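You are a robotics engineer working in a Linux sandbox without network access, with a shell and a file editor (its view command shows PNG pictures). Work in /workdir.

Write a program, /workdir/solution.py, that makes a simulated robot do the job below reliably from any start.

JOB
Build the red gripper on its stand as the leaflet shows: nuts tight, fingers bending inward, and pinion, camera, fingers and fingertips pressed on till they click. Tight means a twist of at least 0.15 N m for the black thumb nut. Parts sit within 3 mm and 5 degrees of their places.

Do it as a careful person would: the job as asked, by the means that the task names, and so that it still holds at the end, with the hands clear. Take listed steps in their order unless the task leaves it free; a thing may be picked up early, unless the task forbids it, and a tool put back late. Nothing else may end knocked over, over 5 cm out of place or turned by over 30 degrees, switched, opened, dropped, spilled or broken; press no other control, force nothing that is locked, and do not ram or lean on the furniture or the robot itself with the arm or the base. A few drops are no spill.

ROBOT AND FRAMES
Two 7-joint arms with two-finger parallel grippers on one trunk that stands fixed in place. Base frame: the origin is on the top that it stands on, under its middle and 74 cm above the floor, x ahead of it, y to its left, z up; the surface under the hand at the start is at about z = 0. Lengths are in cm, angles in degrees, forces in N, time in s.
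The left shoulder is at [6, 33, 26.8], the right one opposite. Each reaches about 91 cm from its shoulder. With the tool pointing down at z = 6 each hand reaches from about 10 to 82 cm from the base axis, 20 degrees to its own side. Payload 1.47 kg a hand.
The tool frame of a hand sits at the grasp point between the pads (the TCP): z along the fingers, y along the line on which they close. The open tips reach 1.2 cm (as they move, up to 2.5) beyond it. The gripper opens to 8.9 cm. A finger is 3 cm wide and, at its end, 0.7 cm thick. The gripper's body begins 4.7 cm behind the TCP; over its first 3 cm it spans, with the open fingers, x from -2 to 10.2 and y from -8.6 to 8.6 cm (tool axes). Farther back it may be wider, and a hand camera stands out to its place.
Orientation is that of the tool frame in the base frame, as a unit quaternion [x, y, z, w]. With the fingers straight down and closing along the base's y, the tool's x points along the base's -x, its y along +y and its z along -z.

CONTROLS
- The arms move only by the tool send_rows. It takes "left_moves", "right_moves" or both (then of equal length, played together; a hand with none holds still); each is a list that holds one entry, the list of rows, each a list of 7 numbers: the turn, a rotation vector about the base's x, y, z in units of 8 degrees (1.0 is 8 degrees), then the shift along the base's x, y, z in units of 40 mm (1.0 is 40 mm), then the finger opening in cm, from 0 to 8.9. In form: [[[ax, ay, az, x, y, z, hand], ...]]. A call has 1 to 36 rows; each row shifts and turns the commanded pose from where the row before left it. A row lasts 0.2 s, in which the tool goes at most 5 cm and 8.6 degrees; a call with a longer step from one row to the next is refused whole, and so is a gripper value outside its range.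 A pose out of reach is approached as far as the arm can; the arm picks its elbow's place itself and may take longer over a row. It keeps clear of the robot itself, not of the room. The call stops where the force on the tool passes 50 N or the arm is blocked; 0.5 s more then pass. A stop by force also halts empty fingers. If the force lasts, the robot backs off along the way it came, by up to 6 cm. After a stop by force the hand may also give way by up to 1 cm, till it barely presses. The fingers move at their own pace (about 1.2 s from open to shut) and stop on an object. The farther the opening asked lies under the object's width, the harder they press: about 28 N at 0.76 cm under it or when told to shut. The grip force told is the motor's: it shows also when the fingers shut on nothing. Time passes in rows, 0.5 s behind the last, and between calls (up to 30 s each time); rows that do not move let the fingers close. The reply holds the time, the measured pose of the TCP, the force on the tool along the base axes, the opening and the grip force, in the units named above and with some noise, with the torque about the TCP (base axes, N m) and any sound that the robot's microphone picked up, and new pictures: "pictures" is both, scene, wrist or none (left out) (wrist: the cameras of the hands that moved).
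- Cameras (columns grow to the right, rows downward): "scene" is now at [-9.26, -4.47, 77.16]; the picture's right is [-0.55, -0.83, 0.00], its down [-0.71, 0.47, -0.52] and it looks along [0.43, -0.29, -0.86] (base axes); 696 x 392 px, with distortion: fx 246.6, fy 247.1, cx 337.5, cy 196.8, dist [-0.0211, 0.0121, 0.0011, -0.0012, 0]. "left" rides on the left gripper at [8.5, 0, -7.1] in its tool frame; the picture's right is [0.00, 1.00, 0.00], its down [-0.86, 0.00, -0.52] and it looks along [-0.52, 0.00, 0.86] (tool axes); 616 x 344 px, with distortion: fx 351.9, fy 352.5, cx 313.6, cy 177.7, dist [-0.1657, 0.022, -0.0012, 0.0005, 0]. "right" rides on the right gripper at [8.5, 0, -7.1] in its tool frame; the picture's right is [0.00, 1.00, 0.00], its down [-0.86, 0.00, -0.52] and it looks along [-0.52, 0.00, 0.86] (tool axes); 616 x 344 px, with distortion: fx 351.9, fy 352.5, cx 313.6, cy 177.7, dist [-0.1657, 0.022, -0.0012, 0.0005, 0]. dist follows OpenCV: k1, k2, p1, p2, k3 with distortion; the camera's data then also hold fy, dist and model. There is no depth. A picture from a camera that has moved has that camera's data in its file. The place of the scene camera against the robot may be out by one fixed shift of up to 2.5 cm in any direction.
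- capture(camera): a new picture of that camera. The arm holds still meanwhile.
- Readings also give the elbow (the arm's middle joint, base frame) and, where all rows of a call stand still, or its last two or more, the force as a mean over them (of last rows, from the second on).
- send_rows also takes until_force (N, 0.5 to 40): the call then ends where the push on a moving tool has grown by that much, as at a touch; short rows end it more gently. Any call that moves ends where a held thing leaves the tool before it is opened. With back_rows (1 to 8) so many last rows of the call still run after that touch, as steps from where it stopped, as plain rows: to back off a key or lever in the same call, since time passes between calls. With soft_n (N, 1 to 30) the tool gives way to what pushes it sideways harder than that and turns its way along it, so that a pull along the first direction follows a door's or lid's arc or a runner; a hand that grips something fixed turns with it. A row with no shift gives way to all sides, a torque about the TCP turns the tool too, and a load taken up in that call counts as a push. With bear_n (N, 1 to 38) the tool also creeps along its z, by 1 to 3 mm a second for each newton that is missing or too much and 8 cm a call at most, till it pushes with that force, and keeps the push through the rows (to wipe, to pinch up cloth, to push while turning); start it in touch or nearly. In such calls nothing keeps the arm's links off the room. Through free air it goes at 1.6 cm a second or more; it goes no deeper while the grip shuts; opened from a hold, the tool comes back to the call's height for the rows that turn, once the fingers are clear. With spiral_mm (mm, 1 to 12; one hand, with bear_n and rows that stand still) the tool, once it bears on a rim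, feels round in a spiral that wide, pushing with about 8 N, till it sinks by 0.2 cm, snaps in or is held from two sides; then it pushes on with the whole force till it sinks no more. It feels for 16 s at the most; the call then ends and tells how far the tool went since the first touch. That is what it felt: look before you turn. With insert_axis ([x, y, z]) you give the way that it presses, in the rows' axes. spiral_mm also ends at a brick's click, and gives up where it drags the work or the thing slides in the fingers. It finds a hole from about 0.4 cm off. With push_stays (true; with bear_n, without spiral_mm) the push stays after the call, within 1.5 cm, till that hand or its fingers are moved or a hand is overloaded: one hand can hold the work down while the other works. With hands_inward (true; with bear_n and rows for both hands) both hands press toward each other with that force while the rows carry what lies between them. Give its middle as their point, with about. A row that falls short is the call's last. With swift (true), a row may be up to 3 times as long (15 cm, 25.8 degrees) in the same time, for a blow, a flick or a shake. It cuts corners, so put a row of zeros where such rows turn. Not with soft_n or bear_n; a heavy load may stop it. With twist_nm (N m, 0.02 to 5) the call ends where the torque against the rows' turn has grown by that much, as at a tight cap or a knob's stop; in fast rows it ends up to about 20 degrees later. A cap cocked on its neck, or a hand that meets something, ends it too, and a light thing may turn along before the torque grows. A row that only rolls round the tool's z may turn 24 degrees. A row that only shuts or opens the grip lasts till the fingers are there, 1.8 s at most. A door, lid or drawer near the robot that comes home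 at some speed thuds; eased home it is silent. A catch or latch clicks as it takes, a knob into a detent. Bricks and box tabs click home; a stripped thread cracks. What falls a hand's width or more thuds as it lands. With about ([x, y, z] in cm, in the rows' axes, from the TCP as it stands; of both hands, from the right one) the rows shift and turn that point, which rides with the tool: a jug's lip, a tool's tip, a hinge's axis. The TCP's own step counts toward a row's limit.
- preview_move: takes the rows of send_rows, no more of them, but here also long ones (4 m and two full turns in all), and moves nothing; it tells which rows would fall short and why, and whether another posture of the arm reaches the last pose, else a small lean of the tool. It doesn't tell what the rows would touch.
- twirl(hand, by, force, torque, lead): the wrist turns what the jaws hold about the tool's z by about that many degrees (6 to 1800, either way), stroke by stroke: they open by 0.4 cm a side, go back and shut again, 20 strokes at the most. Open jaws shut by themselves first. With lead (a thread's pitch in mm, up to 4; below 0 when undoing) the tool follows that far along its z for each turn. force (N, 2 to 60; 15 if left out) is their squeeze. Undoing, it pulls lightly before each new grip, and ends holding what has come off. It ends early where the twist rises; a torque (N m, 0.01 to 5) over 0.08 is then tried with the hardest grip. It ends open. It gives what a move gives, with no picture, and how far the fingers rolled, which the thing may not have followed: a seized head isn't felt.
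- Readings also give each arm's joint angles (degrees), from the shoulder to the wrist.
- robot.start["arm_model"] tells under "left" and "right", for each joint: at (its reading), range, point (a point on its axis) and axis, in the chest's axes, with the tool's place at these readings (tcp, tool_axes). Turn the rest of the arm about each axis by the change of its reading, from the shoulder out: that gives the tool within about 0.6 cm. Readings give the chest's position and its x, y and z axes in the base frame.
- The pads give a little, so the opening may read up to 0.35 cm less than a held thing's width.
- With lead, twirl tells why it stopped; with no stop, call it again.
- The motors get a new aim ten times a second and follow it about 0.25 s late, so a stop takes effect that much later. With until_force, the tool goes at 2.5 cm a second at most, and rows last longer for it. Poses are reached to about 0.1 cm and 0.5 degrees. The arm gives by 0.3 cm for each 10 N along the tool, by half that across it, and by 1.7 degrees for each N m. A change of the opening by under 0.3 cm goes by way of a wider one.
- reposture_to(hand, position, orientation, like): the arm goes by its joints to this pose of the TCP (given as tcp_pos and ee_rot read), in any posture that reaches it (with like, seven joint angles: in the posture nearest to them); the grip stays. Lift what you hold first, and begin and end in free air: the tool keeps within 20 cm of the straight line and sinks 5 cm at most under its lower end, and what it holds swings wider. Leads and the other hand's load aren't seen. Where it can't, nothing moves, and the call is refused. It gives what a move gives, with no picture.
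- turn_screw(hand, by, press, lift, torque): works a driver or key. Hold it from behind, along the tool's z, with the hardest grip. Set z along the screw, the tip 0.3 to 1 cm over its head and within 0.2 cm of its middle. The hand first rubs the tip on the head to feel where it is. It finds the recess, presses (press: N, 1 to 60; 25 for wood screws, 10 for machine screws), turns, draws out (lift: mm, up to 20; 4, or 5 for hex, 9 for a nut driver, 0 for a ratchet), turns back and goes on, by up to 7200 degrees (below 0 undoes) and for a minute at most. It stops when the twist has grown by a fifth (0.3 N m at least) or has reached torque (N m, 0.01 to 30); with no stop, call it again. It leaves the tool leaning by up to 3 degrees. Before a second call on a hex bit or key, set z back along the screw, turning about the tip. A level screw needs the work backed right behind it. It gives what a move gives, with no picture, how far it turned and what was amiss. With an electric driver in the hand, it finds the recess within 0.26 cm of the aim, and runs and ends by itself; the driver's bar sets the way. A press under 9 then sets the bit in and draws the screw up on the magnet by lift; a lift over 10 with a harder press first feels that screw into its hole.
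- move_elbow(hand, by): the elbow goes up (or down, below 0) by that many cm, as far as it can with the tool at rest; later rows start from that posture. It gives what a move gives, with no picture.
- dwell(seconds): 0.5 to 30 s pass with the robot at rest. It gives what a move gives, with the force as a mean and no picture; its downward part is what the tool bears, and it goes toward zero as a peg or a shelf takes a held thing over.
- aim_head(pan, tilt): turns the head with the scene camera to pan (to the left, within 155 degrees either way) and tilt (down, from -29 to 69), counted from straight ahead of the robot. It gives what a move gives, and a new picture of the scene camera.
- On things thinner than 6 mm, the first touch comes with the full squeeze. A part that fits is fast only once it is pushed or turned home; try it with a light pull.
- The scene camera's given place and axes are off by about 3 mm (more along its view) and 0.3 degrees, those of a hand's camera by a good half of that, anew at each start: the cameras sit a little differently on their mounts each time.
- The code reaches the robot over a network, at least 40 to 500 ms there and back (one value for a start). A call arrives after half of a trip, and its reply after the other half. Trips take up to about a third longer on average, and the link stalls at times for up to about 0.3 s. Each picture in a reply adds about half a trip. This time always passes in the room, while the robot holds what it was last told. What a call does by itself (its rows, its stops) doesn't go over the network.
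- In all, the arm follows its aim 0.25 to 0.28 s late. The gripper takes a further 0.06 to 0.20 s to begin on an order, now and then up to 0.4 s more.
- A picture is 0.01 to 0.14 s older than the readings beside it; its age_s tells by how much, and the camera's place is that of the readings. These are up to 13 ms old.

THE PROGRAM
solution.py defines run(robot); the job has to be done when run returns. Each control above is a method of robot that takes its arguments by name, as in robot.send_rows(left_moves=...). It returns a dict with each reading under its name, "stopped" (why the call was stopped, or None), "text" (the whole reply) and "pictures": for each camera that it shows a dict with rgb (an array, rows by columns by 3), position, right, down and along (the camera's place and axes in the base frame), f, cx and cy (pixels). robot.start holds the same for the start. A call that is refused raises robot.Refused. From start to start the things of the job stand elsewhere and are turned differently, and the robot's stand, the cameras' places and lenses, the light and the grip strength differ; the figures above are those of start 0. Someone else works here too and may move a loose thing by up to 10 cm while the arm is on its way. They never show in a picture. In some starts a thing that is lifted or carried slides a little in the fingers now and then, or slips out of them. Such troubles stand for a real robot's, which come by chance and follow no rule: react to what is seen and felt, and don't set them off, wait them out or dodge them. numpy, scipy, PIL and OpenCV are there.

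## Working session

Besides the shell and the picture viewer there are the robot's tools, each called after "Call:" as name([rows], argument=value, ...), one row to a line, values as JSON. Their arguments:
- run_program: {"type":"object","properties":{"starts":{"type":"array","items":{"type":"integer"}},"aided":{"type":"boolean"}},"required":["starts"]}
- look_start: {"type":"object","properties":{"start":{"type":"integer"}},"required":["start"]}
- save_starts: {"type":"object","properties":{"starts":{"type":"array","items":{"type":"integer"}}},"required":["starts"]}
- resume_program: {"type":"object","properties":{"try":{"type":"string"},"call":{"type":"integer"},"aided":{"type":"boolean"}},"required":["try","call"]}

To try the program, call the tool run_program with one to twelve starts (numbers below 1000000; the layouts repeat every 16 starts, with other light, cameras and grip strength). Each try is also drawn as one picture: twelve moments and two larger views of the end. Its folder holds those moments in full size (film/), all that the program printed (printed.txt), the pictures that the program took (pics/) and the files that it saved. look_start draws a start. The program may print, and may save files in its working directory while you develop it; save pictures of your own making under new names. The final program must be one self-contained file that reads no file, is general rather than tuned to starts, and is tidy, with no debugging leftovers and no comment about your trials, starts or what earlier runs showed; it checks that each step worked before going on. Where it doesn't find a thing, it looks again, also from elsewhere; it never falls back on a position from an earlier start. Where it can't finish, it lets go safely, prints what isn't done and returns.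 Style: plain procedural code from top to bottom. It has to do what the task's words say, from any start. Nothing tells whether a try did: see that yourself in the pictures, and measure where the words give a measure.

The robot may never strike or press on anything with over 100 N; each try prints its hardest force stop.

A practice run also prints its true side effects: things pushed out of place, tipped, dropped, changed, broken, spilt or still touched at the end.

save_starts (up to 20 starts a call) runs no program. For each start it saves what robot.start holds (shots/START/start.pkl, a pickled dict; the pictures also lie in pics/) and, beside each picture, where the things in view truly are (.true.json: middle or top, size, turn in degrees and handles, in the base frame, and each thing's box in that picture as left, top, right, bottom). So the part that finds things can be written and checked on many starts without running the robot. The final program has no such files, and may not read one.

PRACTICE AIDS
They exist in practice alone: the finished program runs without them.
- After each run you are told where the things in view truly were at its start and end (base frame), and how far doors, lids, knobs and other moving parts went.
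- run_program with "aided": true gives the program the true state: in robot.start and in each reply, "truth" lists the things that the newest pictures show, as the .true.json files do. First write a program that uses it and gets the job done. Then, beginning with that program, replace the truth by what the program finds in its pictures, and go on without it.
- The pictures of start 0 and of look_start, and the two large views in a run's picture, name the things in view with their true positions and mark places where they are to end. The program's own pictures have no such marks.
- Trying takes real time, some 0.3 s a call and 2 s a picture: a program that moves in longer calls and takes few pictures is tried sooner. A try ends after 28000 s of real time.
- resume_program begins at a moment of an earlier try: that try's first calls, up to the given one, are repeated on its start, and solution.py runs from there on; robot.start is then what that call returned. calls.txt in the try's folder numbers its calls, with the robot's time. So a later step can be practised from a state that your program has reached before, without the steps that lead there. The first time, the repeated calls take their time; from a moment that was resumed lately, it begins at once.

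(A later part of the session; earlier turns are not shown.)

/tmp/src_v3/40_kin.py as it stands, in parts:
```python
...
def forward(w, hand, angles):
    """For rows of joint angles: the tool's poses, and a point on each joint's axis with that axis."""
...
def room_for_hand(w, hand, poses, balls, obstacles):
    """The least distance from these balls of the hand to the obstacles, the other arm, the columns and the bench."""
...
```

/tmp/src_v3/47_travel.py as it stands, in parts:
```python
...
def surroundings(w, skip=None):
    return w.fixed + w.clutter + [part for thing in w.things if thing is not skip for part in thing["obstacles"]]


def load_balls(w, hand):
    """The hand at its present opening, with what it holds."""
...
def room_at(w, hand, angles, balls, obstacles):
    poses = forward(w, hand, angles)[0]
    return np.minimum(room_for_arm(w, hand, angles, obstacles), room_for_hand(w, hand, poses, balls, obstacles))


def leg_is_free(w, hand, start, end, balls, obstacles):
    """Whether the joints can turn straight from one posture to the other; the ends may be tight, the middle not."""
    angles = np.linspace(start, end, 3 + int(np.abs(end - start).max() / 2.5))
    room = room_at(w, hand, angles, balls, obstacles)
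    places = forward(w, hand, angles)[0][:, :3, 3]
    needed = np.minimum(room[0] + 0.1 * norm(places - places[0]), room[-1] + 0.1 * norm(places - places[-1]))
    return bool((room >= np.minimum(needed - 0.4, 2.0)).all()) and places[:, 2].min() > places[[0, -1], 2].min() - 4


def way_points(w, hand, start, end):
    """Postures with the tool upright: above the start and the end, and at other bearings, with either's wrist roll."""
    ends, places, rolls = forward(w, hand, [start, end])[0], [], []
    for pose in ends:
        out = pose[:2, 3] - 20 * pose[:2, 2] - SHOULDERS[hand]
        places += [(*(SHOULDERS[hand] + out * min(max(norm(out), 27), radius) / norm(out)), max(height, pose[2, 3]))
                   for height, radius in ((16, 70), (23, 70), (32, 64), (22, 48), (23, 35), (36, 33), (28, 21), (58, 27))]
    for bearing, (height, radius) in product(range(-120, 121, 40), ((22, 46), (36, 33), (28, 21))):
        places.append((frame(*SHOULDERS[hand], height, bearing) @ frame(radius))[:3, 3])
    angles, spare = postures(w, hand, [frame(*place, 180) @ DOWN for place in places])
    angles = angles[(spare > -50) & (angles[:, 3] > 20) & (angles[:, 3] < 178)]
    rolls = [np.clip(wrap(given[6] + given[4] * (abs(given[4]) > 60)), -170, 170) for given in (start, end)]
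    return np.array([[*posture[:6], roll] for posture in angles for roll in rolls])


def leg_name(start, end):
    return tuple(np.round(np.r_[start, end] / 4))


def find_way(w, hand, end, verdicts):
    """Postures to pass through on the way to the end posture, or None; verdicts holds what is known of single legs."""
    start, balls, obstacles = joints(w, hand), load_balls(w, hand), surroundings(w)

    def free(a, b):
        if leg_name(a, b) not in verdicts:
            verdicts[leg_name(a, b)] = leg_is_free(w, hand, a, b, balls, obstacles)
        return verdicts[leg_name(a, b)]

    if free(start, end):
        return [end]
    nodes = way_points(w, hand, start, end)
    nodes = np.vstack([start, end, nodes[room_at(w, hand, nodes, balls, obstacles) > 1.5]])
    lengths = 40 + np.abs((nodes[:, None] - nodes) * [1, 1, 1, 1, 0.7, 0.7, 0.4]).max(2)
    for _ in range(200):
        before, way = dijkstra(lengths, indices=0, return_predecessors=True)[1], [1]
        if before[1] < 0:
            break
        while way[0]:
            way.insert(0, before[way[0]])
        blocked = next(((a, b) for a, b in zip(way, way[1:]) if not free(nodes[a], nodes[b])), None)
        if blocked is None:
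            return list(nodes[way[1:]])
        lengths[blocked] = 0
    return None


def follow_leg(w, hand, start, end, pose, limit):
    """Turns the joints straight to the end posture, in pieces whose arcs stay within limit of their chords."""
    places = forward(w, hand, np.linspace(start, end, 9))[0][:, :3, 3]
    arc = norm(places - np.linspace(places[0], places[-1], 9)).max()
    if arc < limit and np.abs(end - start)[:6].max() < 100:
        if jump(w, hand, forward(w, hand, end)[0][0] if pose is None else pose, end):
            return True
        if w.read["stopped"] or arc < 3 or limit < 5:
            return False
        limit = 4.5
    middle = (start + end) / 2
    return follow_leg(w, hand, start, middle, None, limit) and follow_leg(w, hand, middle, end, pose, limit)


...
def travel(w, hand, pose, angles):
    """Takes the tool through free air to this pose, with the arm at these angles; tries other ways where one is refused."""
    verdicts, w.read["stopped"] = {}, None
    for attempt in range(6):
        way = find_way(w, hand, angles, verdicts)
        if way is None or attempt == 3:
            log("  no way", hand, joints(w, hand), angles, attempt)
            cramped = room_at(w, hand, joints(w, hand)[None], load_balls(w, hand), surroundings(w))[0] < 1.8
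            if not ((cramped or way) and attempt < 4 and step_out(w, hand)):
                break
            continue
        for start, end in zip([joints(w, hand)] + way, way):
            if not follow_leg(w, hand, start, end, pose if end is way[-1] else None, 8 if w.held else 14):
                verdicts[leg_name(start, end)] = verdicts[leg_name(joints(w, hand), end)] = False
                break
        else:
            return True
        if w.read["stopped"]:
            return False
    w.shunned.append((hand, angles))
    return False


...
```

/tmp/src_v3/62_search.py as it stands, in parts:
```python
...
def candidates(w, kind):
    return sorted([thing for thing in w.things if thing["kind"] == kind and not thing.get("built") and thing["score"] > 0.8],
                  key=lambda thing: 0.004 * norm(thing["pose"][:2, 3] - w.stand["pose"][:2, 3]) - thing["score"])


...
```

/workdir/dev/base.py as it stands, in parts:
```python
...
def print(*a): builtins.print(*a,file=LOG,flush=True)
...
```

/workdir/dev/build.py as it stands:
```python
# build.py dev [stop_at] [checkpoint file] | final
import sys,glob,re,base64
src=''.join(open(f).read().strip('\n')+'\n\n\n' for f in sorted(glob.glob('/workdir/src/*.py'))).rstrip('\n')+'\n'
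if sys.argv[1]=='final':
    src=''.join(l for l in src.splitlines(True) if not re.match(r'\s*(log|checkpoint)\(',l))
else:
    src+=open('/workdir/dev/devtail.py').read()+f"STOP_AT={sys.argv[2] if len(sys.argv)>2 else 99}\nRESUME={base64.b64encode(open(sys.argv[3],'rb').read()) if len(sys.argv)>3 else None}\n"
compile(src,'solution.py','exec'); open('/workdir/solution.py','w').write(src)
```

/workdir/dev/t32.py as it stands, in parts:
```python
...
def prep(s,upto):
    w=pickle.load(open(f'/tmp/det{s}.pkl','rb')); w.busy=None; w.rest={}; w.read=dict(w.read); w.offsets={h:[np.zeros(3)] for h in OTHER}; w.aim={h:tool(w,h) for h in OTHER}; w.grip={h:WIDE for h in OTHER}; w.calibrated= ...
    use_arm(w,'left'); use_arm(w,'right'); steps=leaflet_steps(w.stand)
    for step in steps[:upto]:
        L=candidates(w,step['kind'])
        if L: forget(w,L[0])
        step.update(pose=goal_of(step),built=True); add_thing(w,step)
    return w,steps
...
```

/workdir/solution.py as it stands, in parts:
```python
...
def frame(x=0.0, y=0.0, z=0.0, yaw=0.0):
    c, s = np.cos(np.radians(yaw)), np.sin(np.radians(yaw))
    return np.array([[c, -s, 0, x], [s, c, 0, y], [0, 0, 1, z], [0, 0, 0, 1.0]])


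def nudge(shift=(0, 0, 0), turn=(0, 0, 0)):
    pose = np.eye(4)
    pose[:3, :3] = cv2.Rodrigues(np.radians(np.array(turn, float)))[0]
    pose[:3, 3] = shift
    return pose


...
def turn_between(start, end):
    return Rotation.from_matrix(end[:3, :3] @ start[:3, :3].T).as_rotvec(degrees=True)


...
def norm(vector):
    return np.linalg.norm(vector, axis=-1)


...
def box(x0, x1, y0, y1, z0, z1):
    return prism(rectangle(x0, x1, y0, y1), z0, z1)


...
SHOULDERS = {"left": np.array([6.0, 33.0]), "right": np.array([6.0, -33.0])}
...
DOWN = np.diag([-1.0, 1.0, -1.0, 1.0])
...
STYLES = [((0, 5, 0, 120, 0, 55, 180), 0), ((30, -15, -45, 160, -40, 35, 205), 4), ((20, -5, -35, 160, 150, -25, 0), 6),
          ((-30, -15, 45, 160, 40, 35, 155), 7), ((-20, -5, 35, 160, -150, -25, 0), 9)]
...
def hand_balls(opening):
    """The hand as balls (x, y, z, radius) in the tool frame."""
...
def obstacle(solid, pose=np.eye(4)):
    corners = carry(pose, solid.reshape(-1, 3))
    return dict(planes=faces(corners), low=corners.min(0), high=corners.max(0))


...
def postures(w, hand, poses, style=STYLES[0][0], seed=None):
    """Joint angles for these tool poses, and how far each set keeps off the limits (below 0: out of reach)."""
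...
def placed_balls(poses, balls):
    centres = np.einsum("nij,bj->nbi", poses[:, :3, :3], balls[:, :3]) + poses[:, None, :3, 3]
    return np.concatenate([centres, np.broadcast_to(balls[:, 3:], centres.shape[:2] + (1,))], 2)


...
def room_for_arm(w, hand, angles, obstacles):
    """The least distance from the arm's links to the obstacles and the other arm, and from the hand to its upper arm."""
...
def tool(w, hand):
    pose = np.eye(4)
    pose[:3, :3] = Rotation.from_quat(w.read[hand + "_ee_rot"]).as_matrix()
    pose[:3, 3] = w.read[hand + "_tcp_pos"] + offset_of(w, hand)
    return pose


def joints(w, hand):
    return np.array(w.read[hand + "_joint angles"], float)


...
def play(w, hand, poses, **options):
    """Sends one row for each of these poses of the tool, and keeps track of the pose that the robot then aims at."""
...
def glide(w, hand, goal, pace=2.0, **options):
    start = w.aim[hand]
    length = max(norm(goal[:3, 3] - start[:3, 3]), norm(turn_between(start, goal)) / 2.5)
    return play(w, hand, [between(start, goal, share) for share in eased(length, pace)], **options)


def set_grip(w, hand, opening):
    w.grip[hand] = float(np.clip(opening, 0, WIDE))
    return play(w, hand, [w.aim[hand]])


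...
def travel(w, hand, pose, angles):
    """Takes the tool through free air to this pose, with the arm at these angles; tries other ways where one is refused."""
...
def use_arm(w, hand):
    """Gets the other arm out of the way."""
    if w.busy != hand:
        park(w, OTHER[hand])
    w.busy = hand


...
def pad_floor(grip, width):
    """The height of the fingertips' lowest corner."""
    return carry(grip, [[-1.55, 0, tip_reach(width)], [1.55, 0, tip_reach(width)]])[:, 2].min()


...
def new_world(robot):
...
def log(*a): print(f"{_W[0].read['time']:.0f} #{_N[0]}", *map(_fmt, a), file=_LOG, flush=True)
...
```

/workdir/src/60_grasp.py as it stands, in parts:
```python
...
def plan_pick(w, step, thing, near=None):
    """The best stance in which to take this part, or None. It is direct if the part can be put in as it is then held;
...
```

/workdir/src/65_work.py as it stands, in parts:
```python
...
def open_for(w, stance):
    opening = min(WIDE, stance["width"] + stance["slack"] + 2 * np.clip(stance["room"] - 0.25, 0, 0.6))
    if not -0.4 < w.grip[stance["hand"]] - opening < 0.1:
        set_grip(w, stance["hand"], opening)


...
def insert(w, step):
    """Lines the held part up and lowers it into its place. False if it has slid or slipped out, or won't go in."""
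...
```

Call:
run_program(starts=[11])

```text
start 11: the program ran to its end; ended at 177 s after 63 calls; force stops 0; side effects: none; picture: runs/018_start11/film.png
truly, at the start (base frame, cm): motor driver middle [36.5, 18.4, 1.6], turned 75.0 degrees; spacer sleeve middle [28.2, 40.6, 1.1], turned -104.0 degrees; spacer sleeve middle [17.5, 8.1, 1.1], turned -109.0 degrees; spacer sleeve middle [23.5, 29.5, 1.1], turned -11.0 degrees; spacer sleeve middle [26.0, 56.6, 1.1], turned 35.0 degrees; guide deck middle [33.0, 29.9, 0.8], turned 110.0 degrees; slotted cover middle [29.1, -2.8, 0.7], turned -68.0 degrees; toothed slider middle [21.7, 49.1, 1.6], turned -149.0 degrees; toothed slider middle [30.1, -23.3, 1.6], turned 94.0 degrees; black thumb nut middle [8.3, -22.0, 1.0], turned 92.0 degrees; black thumb nut middle [30.7, 11.3, 1.0], turned -10.0 degrees; black thumb nut middle [4.2, 8.8, 1.0], turned 116.0 degrees; black thumb nut middle [42.5, -5.3, 1.0], turned 122.0 degrees; brass pinion middle [10.3, 26.1, 0.5], turned -155.0 degrees; gripper finger middle [10.7, 20.6, 2.9], turned -103.0 degrees; rubber fingertip middle [6.9, -16.4, 1.0], turned 152.0 degrees
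truly, at the end (base frame, cm): motor driver middle [36.5, 18.4, 1.6], turned 75.0 degrees; spacer sleeve middle [28.2, 40.6, 1.1], turned -104.0 degrees; spacer sleeve middle [23.5, 29.5, 1.1], turned -11.0 degrees; spacer sleeve middle [26.0, 56.6, 1.1], turned 35.0 degrees; guide deck middle [33.0, 29.9, 0.8], turned 110.0 degrees; slotted cover middle [29.1, -2.8, 0.7], turned -68.0 degrees; toothed slider middle [21.7, 49.1, 1.6], turned -149.0 degrees; black thumb nut middle [8.3, -22.0, 1.0], turned 92.0 degrees; black thumb nut middle [30.7, 11.3, 1.0], turned -10.0 degrees; black thumb nut middle [4.2, 8.8, 1.0], turned 116.0 degrees; black thumb nut middle [42.5, -5.3, 1.0], turned 122.0 degrees; brass pinion middle [10.3, 26.1, 0.5], turned -155.0 degrees; gripper finger middle [10.7, 20.6, 2.9], turned -103.0 degrees; rubber fingertip middle [6.9, -16.4, 1.0], turned 152.0 degrees; palm camera middle [16.1, 21.7, 0.8], turned 72.0 degrees; output flange middle [20.3, 80.0, 2.5], turned -78.0 degrees
```

```bash
cd /workdir && cut -c1-520 runs/018_start11/log.txt
```

```text
21 #5 -60 0 180 cam [ 0.504 -0.864 -0.002] r 13.266 z 9.470 small 11.793 big 7.084 [-4.2  0.  -9.   2. ] None (-0.800 -0.200 0.400) (right joints allow a turn about the tool's z of: [40.0, 0.0]) || PREVIEW every row is in reach h
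34 #8 -60 15 0 cam [-0.48   0.837  0.261] r 15.021 z 9.500 small 13.020 big 5.914 [ 9.4  0.  -8.3  2.2] None (-0.700 -0.300 -0.600) (right joints allow a turn about the tool's z of: [250.0, 0.0]) || PREVIEW every row is in reach h
48 #11 -60 -15 180 cam [ 0.485 -0.836 -0.256] r 10.112 z 9.450 small 8.155 big 6.357 [-4.2  0.  -9.   2. ] None (-0.300 0.400 -0.200) (right joints allow a turn about the tool's z of: [0.0, 0.0]) || PREVIEW every row is in reach h
62 #14 -60 30 0 cam [-0.434  0.75   0.499] r 11.965 z 9.490 small 9.597 big 5.755 [ 9.4  0.  -8.3  2.2] None (-1.000 0.300 0.100) (right joints allow a turn about the tool's z of: [270.0, 0.0]) || PREVIEW every row is in reach h
75 #17 -60 -30 180 cam [ 0.437 -0.747 -0.5  ] r 10.144 z 9.580 small 7.791 big 9.008 [-4.2  0.  -9.   2. ] None (0.200 -0.700 0.800) (right joints allow a turn about the tool's z of: [20.0, 0.0]) || PREVIEW every row is in reach h
91 #21 -60 45 0 cam [-0.354  0.615  0.705] r 10.446 z 9.510 small 7.844 big 7.426 [ 9.4  0.  -8.3  2.2] None (0.300 -1.300 0.400) (right joints allow a turn about the tool's z of: [50.0, 0.0]) || PREVIEW every row is in reach h
101 #24 -60 58 0 cam [-0.266  0.461  0.847] r 10.206 z 9.540 small 7.522 big 10.033 [ 9.4  0.  -8.3  2.2] None (0.100 -0.600 0.800) (right joints allow a turn about the tool's z of: [320.0, -30.0]) || PREVIEW every row is in reach h
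102 #25 skip -85 0 180 [1.462]
107 #28 REFUSED reposture_to it found no way there; nothing moved
108 #29 REFUSED reposture_to it found no way there; nothing moved
109 #30 REFUSED reposture_to it found no way there; nothing moved
109 #29   no way right [ 66 -10   2 128   0  63 -11] [ 88  11   0 132   5  21 -11] 3
110 #31 REFUSED reposture_to it found no way there; nothing moved
111 #32 REFUSED reposture_to it found no way there; nothing moved
111 #31 skip -85 15 0 [48.532]
124 #33 -85 -15 180 cam [ 0.087 -0.963 -0.257] r 10.192 z 9.490 small 8.255 big 6.444 [-4.2  0.  -9.   2. ] None (-0.200 0.200 -0.400) (right joints allow a turn about the tool's z of: [0.0, 0.0]) || PREVIEW every row is in reach h
138 #36 -85 30 0 cam [-0.076  0.862  0.502] r 12.019 z 9.500 small 9.650 big 5.853 [ 9.4  0.  -8.3  2.2] None (-0.600 0.800 0.700) (right joints allow a turn about the tool's z of: [0.0, 0.0]) || PREVIEW every row is in reach h
152 #39 -85 -30 180 cam [ 0.077 -0.864 -0.498] r 9.500 z 9.460 small 7.182 big 8.340 [-4.2  0.  -9.   2. ] None (-0.100 -0.300 1.000) (right joints allow a turn about the tool's z of: [10.0, 0.0]) || PREVIEW every row is in reach h
164 #42 -85 45 0 cam [-0.06   0.703  0.708] r 9.731 z 9.470 small 7.141 big 6.776 [ 9.4  0.  -8.3  2.2] None (-0.300 0.200 -0.100) (right joints allow a turn about the tool's z of: [20.0, 0.0]) || PREVIEW every row is in reach h
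175 #45 -85 58 0 cam [-0.044  0.529  0.847] r 9.532 z 9.490 small 6.862 big 9.373 [ 9.4  0.  -8.3  2.2] None (-0.200 0.800 0.500) (right joints allow a turn about the tool's z of: [0.0, -30.0]) || PREVIEW every row is in reach h
177 #46 END
```

```bash
cd /workdir && grep -E "^(11|17|24|39) " runs/018_start11/texts.txt | sed -E 's/left_[a-z_ ]+: [^|]*\|//g' | cut -c1-1100
```

```text
11 send_rows {'until_force': 3} time: 47.7 |         right_tcp_pos: [11.17, 24.31, 9.45] | right_ee_rot: [0.859, -0.495, -0.111, -0.066] | right_wrist_force: [-0.3, 0.4, -0.2] | right_torque: [-0.02, -0.02, 0.02] | right_gripper_width: 2.61 | right_grasp_force: 0.1 | right_joint angles: [83.3, 22.6, -0.4, 114.5, 17.1, 32.0, 129.3] | right_elbow: [7.71, -17.1, 51.74] | right joints allow a turn about the tool's z of: [0.0, 0.0] | chest position: [0.0, -0.0, 26.81] | chest axes: [[1.0, 0.0, 0.0], [0.0, 1.0, 0.0], [0.0, 0.0, 1.0]] | head pan, tilt: [22.1, 66.2]
17 send_rows {'until_force': 3} time: 75.4 |         right_tcp_pos: [11.2, 24.29, 9.58] | right_ee_rot: [0.838, -0.481, -0.224, -0.13] | right_wrist_force: [0.2, -0.7, 0.8] | right_torque: [0.03, -0.02, -0.01] | right_gripper_width: 2.61 | right_grasp_force: 0.1 | right_joint angles: [84.4, 20.4, -1.5, 121.0, 53.6, 22.6, 95.5] | right_elbow: [7.55, -18.02, 52.4] | right joints allow a turn about the tool's z of: [20.0, 0.0] | chest position: [0.0, -0.0, 26.81] | chest axes: [[1.0, 0.0, 0.0], [0.0, 1.0, 0.0], [0.0, 0.0, 1.0]] | head pan, tilt: [22.1, 66.2]
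24 send_rows {'until_force': 3} time: 101.1 |         right_tcp_pos: [11.17, 24.2, 9.54] | right_ee_rot: [0.438, 0.758, 0.242, -0.419] | right_wrist_force: [0.1, -0.6, 0.8] | right_torque: [0.0, 0.0, -0.02] | right_gripper_width: 2.61 | right_grasp_force: 0.2 | right_joint angles: [70.7, 21.5, 5.5, 125.2, 109.7, 37.3, -143.3] | right_elbow: [10.65, -18.07, 51.76] | right joints allow a turn about the tool's z of: [320.0, -30.0] | chest position: [0.0, -0.0, 26.81] | chest axes: [[1.0, 0.0, 0.0], [0.0, 1.0, 0.0], [0.0, 0.0, 1.0]] | head pan, tilt: [22.1, 66.2]
39 send_rows {'until_force': 3} time: 151.6 |         right_tcp_pos: [6.87, 23.54, 9.46] | right_ee_rot: [0.713, -0.652, -0.191, -0.173] | right_wrist_force: [-0.1, -0.3, 1.0] | right_torque: [0.04, 0.01, -0.01] | right_gripper_width: 2.61 | right_grasp_force: 0.1 | right_joint angles: [101.7, 18.8, -7.9, 128.9, 45.7, 3.7, 135.0] | right_elbow: [3.5, -18.74, 52.99] | right joints allow a turn about the tool's z of: [10.0, 0.0] | chest position: [0.0, -0.0, 26.81] | chest axes: [[1.0, 0.0, 0.0], [0.0, 1.0, 0.0], [0.0, 0.0, 1.0]] | head pan, tilt: [22.1, 66.2]
```

```bash
cd /workdir && cat > dev/x6.py <<'EOF'

def run(robot):
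    w = new_world(robot); _W[0]=w
    w.fixed+= [obstacle(box(46,300,-300,300,0,28)),obstacle(box(68,300,-300,300,0,300)), obstacle(box(18,30,8,26,0,9.8))]
    w.clutter=[obstacle(box(-100,300,-26,300,0,5.9))]
    C=SHOULDERS['right']
    for h,bearing,cases in (('right',-58,((15,180),(22,180),(30,180),(45,180),(45,0),(58,0))),('right',0,((30,180),)),('right',-90,((30,180),)),('left',0,((15,180),(30,180))),('left',-25,((30,180),))):
      use_arm(w,h); set_grip(w,h,2.6); d=frame(yaw=bearing)[:3,0]
      for lean,turn in cases:
        mk=lambda r,z: frame(*(C+r*d[:2]),z,bearing+turn)@DOWN@nudge(turn=(0,lean,0))
        if (mk(10,0)[:3,2]@d)>0.01: lean=-lean
        z=0.4-pad_floor(mk(10,0),2.6); pose=mk(16,z+7); ok=False
        for style,_ in STYLES:
            a0,s0=postures(w,h,mk(10,z),style); ang,spare=postures(w,h,pose,seed=a0)
            if min(s0[0],spare[0])>3 and room_for_arm(w,h,ang,[])[0]>0.5 and travel(w,h,pose,ang[0]): ok=True; break
        if not ok: log('skip',h,bearing,lean,turn); continue
        glide(w,h,mk(14,z),until_force=3)
        poses=[mk(r,z) for r in np.arange(13.75,7.4,-0.25)]
        legs=list(zip([w.aim[h],*poses],poses)); rows=[[*turn_between(a,b)/8,*(b[:3,3]-a[:3,3])/4,2.6] for a,b in legs]
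        t=robot.preview_move(**{h+'_moves':[np.array(rows).tolist()]})['text']
        r=play(w,h,poses,until_force=3); P=tool(w,h)
        B=placed_balls(P[None],hand_balls(2.6))[0]; g=norm(B[:,:2]-C)-B[:,3]; small=B[:,3]<=0.7
        log(h,bearing,lean,turn,joints(w,h),'r',norm(P[:2,3]-C),'dz',P[2,3]-z,'turn',norm(turn_between(P,pose)),'small',g[small].min(),'big',g[~small].min(),hand_balls(2.6)[~small][g[~small].argmin()],r['stopped'],w.read[h+'_wrist_force'],'|| PREVIEW',t[:50],t[t.find('('):][:80])
        w.aim[h]=P; glide(w,h,pose)
    log('END')
EOF
python3 dev/build.py dev && cat dev/x6.py >> solution.py
```

```text
(no output)
```

Call:
run_program(starts=[11])

```text
start 11: the program ran to its end; ended at 103 s after 40 calls; force stops 0; side effects: none; picture: runs/019_start11/film.png
truly, at the start (base frame, cm): motor driver middle [36.5, 18.4, 1.6], turned 75.0 degrees; spacer sleeve middle [28.2, 40.6, 1.1], turned -104.0 degrees; spacer sleeve middle [17.5, 8.1, 1.1], turned -109.0 degrees; spacer sleeve middle [23.5, 29.5, 1.1], turned -11.0 degrees; spacer sleeve middle [26.0, 56.6, 1.1], turned 35.0 degrees; guide deck middle [33.0, 29.9, 0.8], turned 110.0 degrees; slotted cover middle [29.1, -2.8, 0.7], turned -68.0 degrees; toothed slider middle [21.7, 49.1, 1.6], turned -149.0 degrees; toothed slider middle [30.1, -23.3, 1.6], turned 94.0 degrees; black thumb nut middle [8.3, -22.0, 1.0], turned 92.0 degrees; black thumb nut middle [30.7, 11.3, 1.0], turned -10.0 degrees; black thumb nut middle [4.2, 8.8, 1.0], turned 116.0 degrees; black thumb nut middle [42.5, -5.3, 1.0], turned 122.0 degrees; brass pinion middle [10.3, 26.1, 0.5], turned -155.0 degrees; gripper finger middle [10.7, 20.6, 2.9], turned -103.0 degrees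; rubber fingertip middle [6.9, -16.4, 1.0], turned 152.0 degrees
truly, at the end (base frame, cm): motor driver middle [36.5, 18.4, 1.6], turned 75.0 degrees; spacer sleeve middle [28.2, 40.6, 1.1], turned -104.0 degrees; spacer sleeve middle [17.5, 8.1, 1.1], turned -109.0 degrees; spacer sleeve middle [26.0, 56.6, 1.1], turned 35.0 degrees; guide deck middle [33.0, 29.9, 0.8], turned 110.0 degrees; slotted cover middle [29.1, -2.8, 0.7], turned -68.0 degrees; toothed slider middle [21.7, 49.1, 1.6], turned -149.0 degrees; toothed slider middle [30.1, -23.3, 1.6], turned 94.0 degrees; black thumb nut middle [8.3, -22.0, 1.0], turned 92.0 degrees; black thumb nut middle [30.7, 11.3, 1.0], turned -10.0 degrees; black thumb nut middle [4.2, 8.8, 1.0], turned 116.0 degrees; black thumb nut middle [42.5, -5.3, 1.0], turned 122.0 degrees; gripper finger middle [10.7, 20.6, 2.9], turned -103.0 degrees; rubber fingertip middle [6.9, -16.4, 1.0], turned 152.0 degrees; gripper finger middle [18.6, -6.0, 2.9], turned 177.0 degrees; rubber fingertip middle [21.7, -16.0, 1.0], turned 132.0 degrees
```

```bash
cd /workdir && cut -c1-420 runs/019_start11/log.txt
```

```text
6 #2 skip right -58 -15 180
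6 #2 skip right -58 -22 180
20 #6 right -58 -30 180 [-57 -24  -2 177  -1  56   1] r 9.408 dz -0.045 turn 0.177 small 7.086 big 8.250 [-4.2  0.  -9.   2. ] None (-0.500 -0.100 0.900) || PREVIEW every row is in reach h
33 #10 right -58 -45 180 [-55  -3  -3 165   0  63   0] r 9.696 dz -0.018 turn 0.227 small 7.113 big 9.886 [-0.75   2.3   -1.895  0.85 ] None (0.900 -0.400 -0.300) || PREVIEW every row is in reach h
34 #11 skip right -58 45 0
34 #11 skip right -58 58 0
46 #15 right 0 -30 180 [  0 -22   0 176   0  56   0] r 10.030 dz 0.015 turn 0.363 small 7.688 big 8.896 [-4.2  0.  -9.   2. ] None (-0.300 0.000 -0.400) || PREVIEW every row is in reach h
61 #20 right -90 -30 180 [-87 -26  -4 179  -2  57   2] r 8.520 dz 0.025 turn 0.229 small 6.208 big 7.382 [-4.2  0.  -9.   2. ] None (0.000 0.500 0.200) || PREVIEW every row is in reach h
87 #28 left 0 -15 180 [ 53  64  40  63 -23  66  86] r 11.740 dz -0.031 turn 0.068 small 9.777 big 8.001 [-4.2  0.  -9.   2. ] None (-0.700 -0.600 -1.100) || PREVIEW every row is in reach h
100 #32 left 0 -30 180 [72 63  0 55 29 75 61] r 10.050 dz -0.015 turn 0.148 small 7.721 big 8.897 [-4.2  0.  -9.   2. ] None (0.000 0.300 -0.200) || PREVIEW every row is in reach h
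103 #34 skip left -25 -30 180
103 #34 END
```

```bash
cd /workdir
cat > dev/t33.py <<'EOF'
import sys; sys.argv=sys.argv+['x']
exec(open('/workdir/dev/t32.py').read())
w,steps=prep(15,14); step=steps[14]; t=candidates(w,'nut')[0]
p=plan_pick(w,step,t); h=p['hand']; use_arm(w,h); set_grip(w,h,3.5)
print(p['key'],p['top_angles'],p['direct'],'rest',w.rest, joints(w,h))
start,end=joints(w,h),p['top_angles']; balls,obs=load_balls(w,h),surroundings(w)
nodes=way_points(w,h,start,end); r=room_at(w,h,nodes,balls,obs)
for n,x in zip(nodes,r):
    if n[0]>60:
        A=np.linspace(n,end,12)
        print(n.round(),forward(w,h,n)[0][0][:3,3].round(),round(x,1),leg_is_free(w,h,n,end,balls,obs),leg_is_free(w,h,start,n,balls,obs), room_at(w,h,A,balls,obs).round(1) if x>1.5 else '')
print(find_way(w,h,end,{}))
EOF
python3 dev/t33.py
```

```text
(0, 0, -15, 0, 0) [ 119.94  -34.78    0.    173.98  -17.75   29.72 -129.71] False rest {'right': array([ 20.01, -21.02,   0.  ,  79.22,  -0.01, 121.81,   0.01]), 'left': array([-100.  ,   -3.28,    0.  ,   98.97,    0.  ,   84.31,    0.01])} [ 20.01 -21.02   0.    79.22  -0.01 121.81   0.01]
[123. -37.   0. 161.  -0.  56.   0.] [ -9. -10.  16.] 3.0 False False [3.  3.2 2.4 2.3 2.7 2.4 2.  1.7 1.5 1.4 1.6 2. ]
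[ 123.  -37.    0.  161.   -0.   56. -130.] [ -9. -10.  16.] 3.0 True False [3.  2.9 2.7 2.6 2.5 2.4 2.3 2.3 2.1 2.  2.  2. ]
[123. -41.   0. 152.  -0.  70.   0.] [ -9. -10.  23.] 1.9 False False [1.9 2.2 1.6 1.  1.5 2.2 2.4 1.9 1.  0.9 1.3 2. ]
[ 123.  -41.    0.  152.   -0.   70. -130.] [ -9. -10.  23.] 1.9 False False [1.9 2.2 2.  1.7 1.5 1.4 1.4 1.5 1.5 1.5 1.7 2. ]
[123. -41.   0. 137.  -0.  84.   0.] [ -9. -10.  32.] 1.9 False False [ 1.9  1.7  0.8 -0.4 -0.1  0.7  1.1  1.6  1.2  1.1  0.8  2. ]
[ 123.  -41.    0.  137.   -0.   84. -130.] [ -9. -10.  32.] 1.9 False False [ 1.9  1.5  0.8  0.3  0.  -0.1 -0.   0.3  0.8  1.2  1.2  2. ]
[123. -41.   0. 153.  -0.  68.   0.] [ -9. -10.  22.] 2.1 False False [2.1 2.3 1.7 1.2 1.7 2.3 2.6 1.7 0.9 1.  1.3 2. ]
[ 123.  -41.    0.  153.   -0.   68. -130.] [ -9. -10.  22.] 2.1 False False [2.1 2.3 2.1 1.8 1.7 1.6 1.6 1.6 1.5 1.5 1.7 2. ]
[123. -41.   0. 152.  -0.  70.   0.] [ -9. -10.  23.] 1.9 False False [1.9 2.2 1.6 1.  1.5 2.2 2.4 1.9 1.  0.9 1.3 2. ]
[ 123.  -41.    0.  152.   -0.   70. -130.] [ -9. -10.  23.] 1.9 False False [1.9 2.2 2.  1.7 1.5 1.4 1.4 1.5 1.5 1.5 1.7 2. ]
[123. -40.   0. 129.  -0.  90.   0.] [ -9. -10.  36.] 1.0 False False 
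[ 123.  -40.    0.  129.   -0.   90. -130.] [ -9. -10.  36.] 1.0 False False 
[123. -56.   0. 150.  -0.  86.   0.] [ -5. -15.  28.] -3.9 True True 
[ 123.  -56.    0.  150.   -0.   86. -130.] [ -5. -15.  28.] -3.9 True True 
[123. -18.   0.  72.  -0. 126.   0.] [ -9. -10.  58.] -4.6 False False 
[ 123.  -18.    0.   72.   -0.  126. -130.] [ -9. -10.  58.] -4.6 False False 
[ 80.  -1.   0. 120.  -0.  61.   0.] [14. 12. 22.] 4.0 False True [ 4.   3.6  4.   4.   1.7 -0.8 -2.3 -3.8 -3.9 -1.7 -0.6  2. ]
[  80.   -1.    0.  120.   -0.   61. -130.] [14. 12. 22.] 4.0 False True [ 4.   4.   2.9  0.  -2.1 -0.9 -2.1 -5.2 -2.9 -2.7 -0.4  2. ]
[ 80. -28.   0. 122.  -0.  86.   0.] [12. -1. 36.] 4.0 False True [ 4.   4.   4.   4.   2.3 -1.2 -1.6 -2.5 -3.2 -0.6 -0.3  2. ]
[  80.  -28.    0.  122.   -0.   86. -130.] [12. -1. 36.] 4.0 False True [ 4.   4.   4.   4.   3.   0.4 -2.  -3.  -2.3 -1.9 -0.1  2. ]
[ 80. -56.   0. 150.  -0.  86.   0.] [ 10. -12.  28.] 4.0 False True [ 4.   4.   3.6  2.5 -0.4  0.1  1.5 -0.2 -0.6  0.6  0.9  2. ]
[  80.  -56.    0.  150.   -0.   86. -130.] [ 10. -12.  28.] 4.0 False True [4.  4.  3.6 3.3 3.  1.9 0.6 0.7 1.  0.4 1.1 2. ]
[120.  -1.   0. 120.  -0.  61.   0.] [-17.   7.  22.] -5.7 False False 
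[ 120.   -1.    0.  120.   -0.   61. -130.] [-17.   7.  22.] -5.7 False False 
[120. -28.   0. 122.  -0.  86.   0.] [-10.  -4.  36.] -3.6 True False 
[ 120.  -28.    0.  122.   -0.   86. -130.] [-10.  -4.  36.] -3.6 True False 
[120. -56.   0. 150.  -0.  86.   0.] [ -4. -15.  28.] -3.6 True True 
[ 120.  -56.    0.  150.   -0.   86. -130.] [ -4. -15.  28.] -3.6 True True 
None
```

```bash
cd /workdir && cp -r src /tmp/src_v4 && sed -i 's/((22, 46), (36, 33), (28, 21))):/((22, 46), (36, 33), (28, 21), (17, 26))):/' src/47_travel.py && cat dev/lib.py && python3 dev/t33.py | tail -12 && python3 dev/t26.py 15 5 14
```

```text
import glob,sys,pickle,types
sys.path.insert(0,'/workdir/dev')
for _f in sorted(glob.glob('/workdir/src/*.py')): exec(compile(open(_f).read(),_f,'exec'))
from cam import crop,grid,load
log=lambda *a:None
def fake(s):
    d=pickle.load(open(f'/workdir/shots/{s}/start.pkl','rb'))
    return types.SimpleNamespace(arm_model=d['arm_model'],chest=np.array(d['chest position']),read=d)
def draw(view,m,pose,im,M=None,col=(0,255,0),blockers=(),r=12):
    loc=inverse(view['pose'])@pose; idx=edge_points(view,m,loc,blockers); uv=pixels(view,carry(loc,m['points'][idx]))
    if M is not None: uv=uv@M[:,:2].T+M[:,2]
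    for u in uv: cv2.circle(im,(int(u[0]*16),int(u[1]*16)),r,col,-1,cv2.LINE_AA,4)
    return im
[  80.  -56.    0.  150.   -0.   86. -130.] [ 10. -12.  28.] 4.0 False True [4.  4.  3.6 3.3 3.  1.9 0.6 0.7 1.  0.4 1.1 2. ]
[ 80. -40.   0. 161.  -0.  59.   0.] [11. -7. 17.] 4.0 False True [ 4.   4.   3.6 -0.1 -2.8  0.5 -0.1 -1.6  0.   0.5  1.2  2. ]
[  80.  -40.    0.  161.   -0.   59. -130.] [11. -7. 17.] 4.0 False True [4.  3.8 2.6 1.9 1.  0.  0.2 0.2 0.5 0.5 1.4 2. ]
[120.  -1.   0. 120.  -0.  61.   0.] [-17.   7.  22.] -5.7 False False 
[ 120.   -1.    0.  120.   -0.   61. -130.] [-17.   7.  22.] -5.7 False False 
[120. -28.   0. 122.  -0.  86.   0.] [-10.  -4.  36.] -3.6 True False 
[ 120.  -28.    0.  122.   -0.   86. -130.] [-10.  -4.  36.] -3.6 True False 
[120. -56.   0. 150.  -0.  86.   0.] [ -4. -15.  28.] -3.6 True True 
[ 120.  -56.    0.  150.   -0.   86. -130.] [ -4. -15.  28.] -3.6 True True 
[120. -40.   0. 161.  -0.  59.   0.] [ -7. -10.  17.] 2.5 False False [2.5 2.7 2.1 1.5 1.7 2.5 2.1 1.8 1.5 1.4 1.5 2. ]
[ 120.  -40.    0.  161.   -0.   59. -130.] [ -7. -10.  17.] 2.5 True False [2.5 2.5 2.4 2.2 2.1 2.  2.  2.1 2.  1.9 1.9 2. ]
None
15: [-100.   -3.] [ 20. -21.] sleeve[14 22][r J1=82 J5=0 (0, 0, 0) r1.0 15] cover[ 19 -25][l J1=78 J5=0 (0, -0.9, 0) r0.4 17] NOHOVER-nut[-6 -6]r[ 120.  -35.    0.  174.  -18.   30. -130.] NOHOVER-nut[-6 -6]r[138. -25.   0. 167. -46.  44. -61.] NOHOVER-nut[-6 -6]l[ 62.  34.  45. 104. -10.  79.  32.] NOHOVER-nut[-6 -6]r[ 120.  -35.    0.  174.  -18.   30. -130.] 121 moves 31s
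5: [-100.   -3.] [ 20. -21.] fingertip[14 24][r J1=78 J5=20 (-15, 0, 0) r1.0 15] NOHOVER-fingertip[ -5 -10]r[115. -32.   0. 170.  -0.  43. -95.] fingertip[ -5 -10][l J1=56 J5=-15 (-15, 0, 0) r2.6 20] 126 moves 33s
14: [-100.   -3.] [-100.   -3.] servo[ 5 14][r J1=91 J5=-0 (0, 0, 0) r3.6 16] sleeve[10  2][r J1=78 J5=24 (15, 0, 0) r0.2 17] NOHOVER-sleeve[-4 21]r[ 61.  32.  45. 106. -28.  53. -60.] sleeve[-4 21][r J1=52 J5=-37 (15, 0, 0) r1.6 19] sleeve[28 40][r J1=75 J5=-7 (15, 0, 0) r1.4 15] MISSING-pinion slider[  5 -18][l J1=92 J5=-0 (0, 0, 0) r1.4 17] slider[17 45][l J1=-8 J5=170 (0, 0, 0.7) r3.3 17] RE-nut[ 17 -35][l J1=77 J5=18 (-15, 0, 0) r0.8 20] fingertip[ 11 -21][l J1=85 J5=18 (-15, 0, 0) r1.5 15] 114 moves 36s
```

```bash
cd /workdir && cat > dev/t33.py <<'EOF'
import sys; sys.argv=sys.argv+['x']
exec(open('/workdir/dev/t32.py').read())
w,steps=prep(15,14); step=steps[14]; t=candidates(w,'nut')[0]
p=plan_pick(w,step,t); h=p['hand']; use_arm(w,h); set_grip(w,h,3.5)
start,end=joints(w,h),p['top_angles']; balls,obs=load_balls(w,h),surroundings(w)
for height,radius in ((17,26),(17,23),(15,24),(20,23),(22,24),(28,21),(28,24)):
  a=postures(w,h,frame(*SHOULDERS[h],height,80)@frame(radius,0,0,180)@DOWN)[0][0]
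  for roll in (0,-65,-130):
    A=np.tile(a,(9,1)); A[:,0]=np.linspace(60,130,9); A[:,6]=roll
    print(height,radius,roll,a[[1,3]].round(),room_for_arm(w,h,A,obs).round(1),room_for_hand(w,h,forward(w,h,A)[0],balls,obs).round(1))
EOF
python3 dev/t33.py
```

```text
17 26 0 [-40. 161.] [4.  4.  4.  4.  4.  3.  2.5 2.5 2.1] [ 4.   4.   4.   4.   2.6 -1.9 -0.6  3.8  4. ]
17 26 -65 [-40. 161.] [4.  4.  4.  4.  4.  3.  2.5 2.5 2.1] [4.  4.  4.  0.3 0.  0.6 0.4 3.7 4. ]
17 26 -130 [-40. 161.] [4.  4.  4.  4.  4.  3.  2.5 2.5 2.1] [4.  4.  4.  4.  1.3 1.4 1.9 3.1 4. ]
17 23 0 [-49. 165.] [ 4.   4.   4.   4.   2.7  1.  -0.3 -1.2 -1.6] [ 4.   4.   4.   4.   3.  -1.3 -0.2  4.   4. ]
17 23 -65 [-49. 165.] [ 4.   4.   4.   4.   2.7  1.  -0.3 -1.2 -1.6] [4.  4.  4.  2.2 2.8 3.5 3.1 4.  4. ]
17 23 -130 [-49. 165.] [ 4.   4.   4.   4.   2.7  1.  -0.3 -1.2 -1.6] [4.  4.  4.  4.  3.8 4.  4.  4.  4. ]
15 24 0 [-44. 167.] [4.  4.  4.  4.  4.  2.8 1.6 0.8 0.4] [ 4.   4.   4.   4.   2.4 -2.3 -0.2  4.   4. ]
15 24 -65 [-44. 167.] [4.  4.  4.  4.  4.  2.8 1.6 0.8 0.4] [4.  4.  3.9 1.2 2.  2.4 2.1 4.  4. ]
15 24 -130 [-44. 167.] [4.  4.  4.  4.  4.  2.8 1.6 0.8 0.4] [4.  4.  4.  4.  2.7 3.3 3.7 4.  4. ]
20 23 0 [-51. 161.] [ 4.   4.   4.   4.   2.2  0.4 -0.9 -1.8 -2.3] [ 4.   4.   4.   4.   3.7 -0.7 -0.6  3.9  4. ]
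20 23 -65 [-51. 161.] [ 4.   4.   4.   4.   2.2  0.4 -0.9 -1.8 -2.3] [4.  4.  4.  2.7 2.8 3.7 3.3 4.  4. ]
20 23 -130 [-51. 161.] [ 4.   4.   4.   4.   2.2  0.4 -0.9 -1.8 -2.3] [4. 4. 4. 4. 4. 4. 4. 4. 4.]
22 24 0 [-49. 157.] [ 4.   4.   4.   4.   2.8  1.2 -0.1 -1.  -1.5] [ 4.   4.   4.   4.   4.  -0.7 -1.4  3.3  4. ]
22 24 -65 [-49. 157.] [ 4.   4.   4.   4.   2.8  1.2 -0.1 -1.  -1.5] [4.  4.  4.  2.4 1.8 3.  2.4 4.  4. ]
22 24 -130 [-49. 157.] [ 4.   4.   4.   4.   2.8  1.2 -0.1 -1.  -1.5] [4.  4.  4.  4.  3.6 3.3 4.  4.  4. ]
28 21 0 [-56. 150.] [ 4.   4.   4.   2.9  0.7 -1.2 -2.7 -3.7 -4.2] [4.  4.  4.  4.  4.  2.3 1.  3.5 4. ]
28 21 -65 [-56. 150.] [ 4.   4.   4.   2.9  0.7 -1.2 -2.7 -3.7 -4.2] [4. 4. 4. 4. 4. 4. 4. 4. 4.]
28 21 -130 [-56. 150.] [ 4.   4.   4.   2.9  0.7 -1.2 -2.7 -3.7 -4.2] [4. 4. 4. 4. 4. 4. 4. 4. 4.]
28 24 0 [-49. 147.] [ 4.   4.   4.   4.   2.8  1.1 -0.2 -1.1 -1.5] [ 4.   4.   4.   4.   4.   0.7 -1.9  2.3  4. ]
28 24 -65 [-49. 147.] [ 4.   4.   4.   4.   2.8  1.1 -0.2 -1.1 -1.5] [4.  4.  4.  3.4 2.1 4.  2.8 3.9 4. ]
28 24 -130 [-49. 147.] [ 4.   4.   4.   4.   2.8  1.1 -0.2 -1.1 -1.5] [4.  4.  4.  4.  4.  3.6 4.  4.  4. ]
```

```bash
cd /workdir && python3 - <<'EOF'
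p='src/47_travel.py'; s=open(p).read()
old=s[s.index('def leg_is_free'):s.index('def way_points')]
new='''def room_on_leg(w, hand, start, end, balls, obstacles):
    """The least room, up to 2 cm, while the joints turn straight from one posture to the other; tight ends don't count."""
    angles = np.linspace(start, end, 3 + int(np.abs(end - start).max() / 2.5))
    room = room_at(w, hand, angles, balls, obstacles)
    places = forward(w, hand, angles)[0][:, :3, 3]
    needed = np.minimum(room[0] + 0.1 * norm(places - places[0]), room[-1] + 0.1 * norm(places - places[-1]))
    return room[room < needed - 0.4].min(initial=2.0) if places[:, 2].min() > places[[0, -1], 2].min() - 4 else 0.0


'''
s=s.replace(old,new)
old=s[s.index('def find_way'):s.index('def follow_leg')]
new='''def find_way(w, hand, end, verdicts):
    """Postures to pass through on the way to the end posture, or None; verdicts holds the room known of single legs."""
    start, balls, obstacles = joints(w, hand), load_balls(w, hand), surroundings(w)

    def room(a, b):
        if leg_name(a, b) not in verdicts:
            verdicts[leg_name(a, b)] = room_on_leg(w, hand, a, b, balls, obstacles)
        return verdicts[leg_name(a, b)]

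    if room(start, end) == 2:
        return [end]
    nodes = way_points(w, hand, start, end)
    nodes = np.vstack([start, end, nodes[room_at(w, hand, nodes, balls, obstacles) > 1.5]])
    lengths, narrow = 40 + np.abs((nodes[:, None] - nodes) * [1, 1, 1, 1, 0.7, 0.7, 0.4]).max(2), set()
    for _ in range(400):
        before, way = dijkstra(lengths, indices=0, return_predecessors=True)[1], [1]
        if before[1] < 0:
            break
        while way[0]:
            way.insert(0, before[way[0]])
        leg = next((leg for leg in zip(way, way[1:]) if leg not in narrow and room(*nodes[list(leg)]) < 2), None)
        if leg is None:
            return list(nodes[way[1:]])
        narrow.add(leg)
        lengths[leg] = lengths[leg] + 200 if room(*nodes[list(leg)]) > 1 else 0
    return None


'''
s=s.replace(old,new)
s=s.replace("verdicts[leg_name(joints(w, hand), end)] = False","verdicts[leg_name(joints(w, hand), end)] = 0.0")
open(p,'w').write(s)
EOF
python3 dev/t26.py 15 5 14
```

```text
15: [-100.   -3.] [ 20. -21.] sleeve[14 22][r J1=82 J5=0 (0, 0, 0) r1.0 15] cover[ 19 -25][l J1=78 J5=0 (0, -0.9, 0) r0.4 17] NOHOVER-nut[-6 -6]r[ 120.  -35.    0.  174.  -18.   30. -130.] NOHOVER-nut[-6 -6]r[138. -25.   0. 167. -46.  44. -61.] RE-nut[-6 -6][l J1=61 J5=-14 (-30, 0, 0) r1.3 28] 128 moves 32s
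5: [-100.   -3.] [ 20. -21.] fingertip[14 24][r J1=78 J5=20 (-15, 0, 0) r1.0 15] NOHOVER-fingertip[ -5 -10]r[115. -32.   0. 170.  -0.  43. -95.] fingertip[ -5 -10][l J1=56 J5=-15 (-15, 0, 0) r2.6 20] 125 moves 32s
14: [-100.   -3.] [-100.   -3.] servo[ 5 14][r J1=91 J5=-0 (0, 0, 0) r3.6 16] sleeve[10  2][r J1=78 J5=24 (15, 0, 0) r0.2 17] sleeve[-4 21][r J1=60 J5=-39 (0, 0, 0) r2.4 16] sleeve[28 40][r J1=75 J5=-7 (15, 0, 0) r1.4 15] MISSING-pinion slider[  5 -18][l J1=92 J5=-0 (0, 0, 0) r1.4 17] slider[17 45][l J1=-8 J5=170 (0, 0, 0.7) r3.3 17] RE-nut[ 17 -35][l J1=77 J5=18 (-15, 0, 0) r0.8 20] fingertip[ 11 -21][l J1=85 J5=18 (-15, 0, 0) r1.5 15] 114 moves 32s
```

```bash
cd /workdir && cat > dev/t33.py <<'EOF'
import sys; sys.argv=sys.argv+['x']
exec(open('/workdir/dev/t32.py').read())
w,steps=prep(15,14); step=steps[14]; t=candidates(w,'nut')[0]
p=plan_pick(w,step,t); h=p['hand']; use_arm(w,h); open_for(w,p)
start,end=joints(w,h),p['top_angles']; balls,obs=load_balls(w,h),surroundings(w)
V={}; t0=time.time(); print(find_way(w,h,end,V),len(V),time.time()-t0, w.grip)
nodes=way_points(w,h,start,end); print(len(nodes))
N=[n for n in nodes if n[3]>158 and n[0]>30 and n[6]<-100]
for a in N:
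    print(a.round(),[round(room_on_leg(w,h,a,b,balls,obs),1) for b in N+[end]], round(room_on_leg(w,h,start,a,balls,obs),1))
EOF
python3 dev/t33.py
```

```text
None 209 1.2758872509002686 {'left': 8.9, 'right': 3.859407451334767}
88
[ 123.  -37.    0.  161.   -0.   56. -130.] [np.float64(2.0), np.float64(-0.1), np.float64(0.2), np.float64(2.0), np.float64(2.0)] -2.4
[  40.  -40.    0.  161.   -0.   59. -130.] [np.float64(-0.1), np.float64(2.0), np.float64(2.0), np.float64(0.6), np.float64(-0.7)] 2.0
[  80.  -40.    0.  161.   -0.   59. -130.] [np.float64(0.2), np.float64(2.0), np.float64(2.0), np.float64(0.6), np.float64(-0.1)] 2.0
[ 120.  -40.    0.  161.   -0.   59. -130.] [np.float64(2.0), np.float64(0.6), np.float64(0.6), np.float64(2.0), np.float64(2.0)] -2.4
```

```bash
cd /workdir && sed -i 's/(28, 21), (17, 26))/(28, 21), (16, 25))/' src/47_travel.py && python3 dev/t33.py | cut -c1-200 && python3 dev/t26.py 15 5
```

```text
[array([  40.  ,  -55.93,    0.  ,  150.32,   -0.01,   85.62, -129.71]), array([ 119.98,  -42.29,    0.  ,  163.88,   -0.  ,   58.42, -129.71]), array([ 119.94,  -34.78,    0.  ,  173.98,  -17.75,   2
88
[ 123.  -37.    0.  161.   -0.   56. -130.] [np.float64(2.0), np.float64(0.2), np.float64(0.8), np.float64(2.0), np.float64(2.0)] -2.4
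[  40.  -42.    0.  164.   -0.   58. -130.] [np.float64(0.2), np.float64(2.0), np.float64(2.0), np.float64(1.6), np.float64(-0.4)] 2.0
[  80.  -42.    0.  164.   -0.   58. -130.] [np.float64(0.8), np.float64(2.0), np.float64(2.0), np.float64(1.6), np.float64(0.5)] 2.0
[ 120.  -42.    0.  164.   -0.   58. -130.] [np.float64(2.0), np.float64(1.6), np.float64(1.6), np.float64(2.0), np.float64(2.0)] -1.6
15: [-100.   -3.] [ 20. -21.] sleeve[14 22][r J1=82 J5=0 (0, 0, 0) r1.0 15] cover[ 19 -25][l J1=78 J5=0 (0, -0.9, 0) r0.4 17] RE-nut[-6 -6][r J1=109 J5=-48 (-15, 0, 0) r0.7 25] 129 moves 26s
5: [-100.   -3.] [ 20. -21.] fingertip[14 24][r J1=78 J5=20 (-15, 0, 0) r1.0 15] fingertip[ -5 -10][r J1=115 J5=-0 (0, 0, 0) r1.2 17] 124 moves 30s
```

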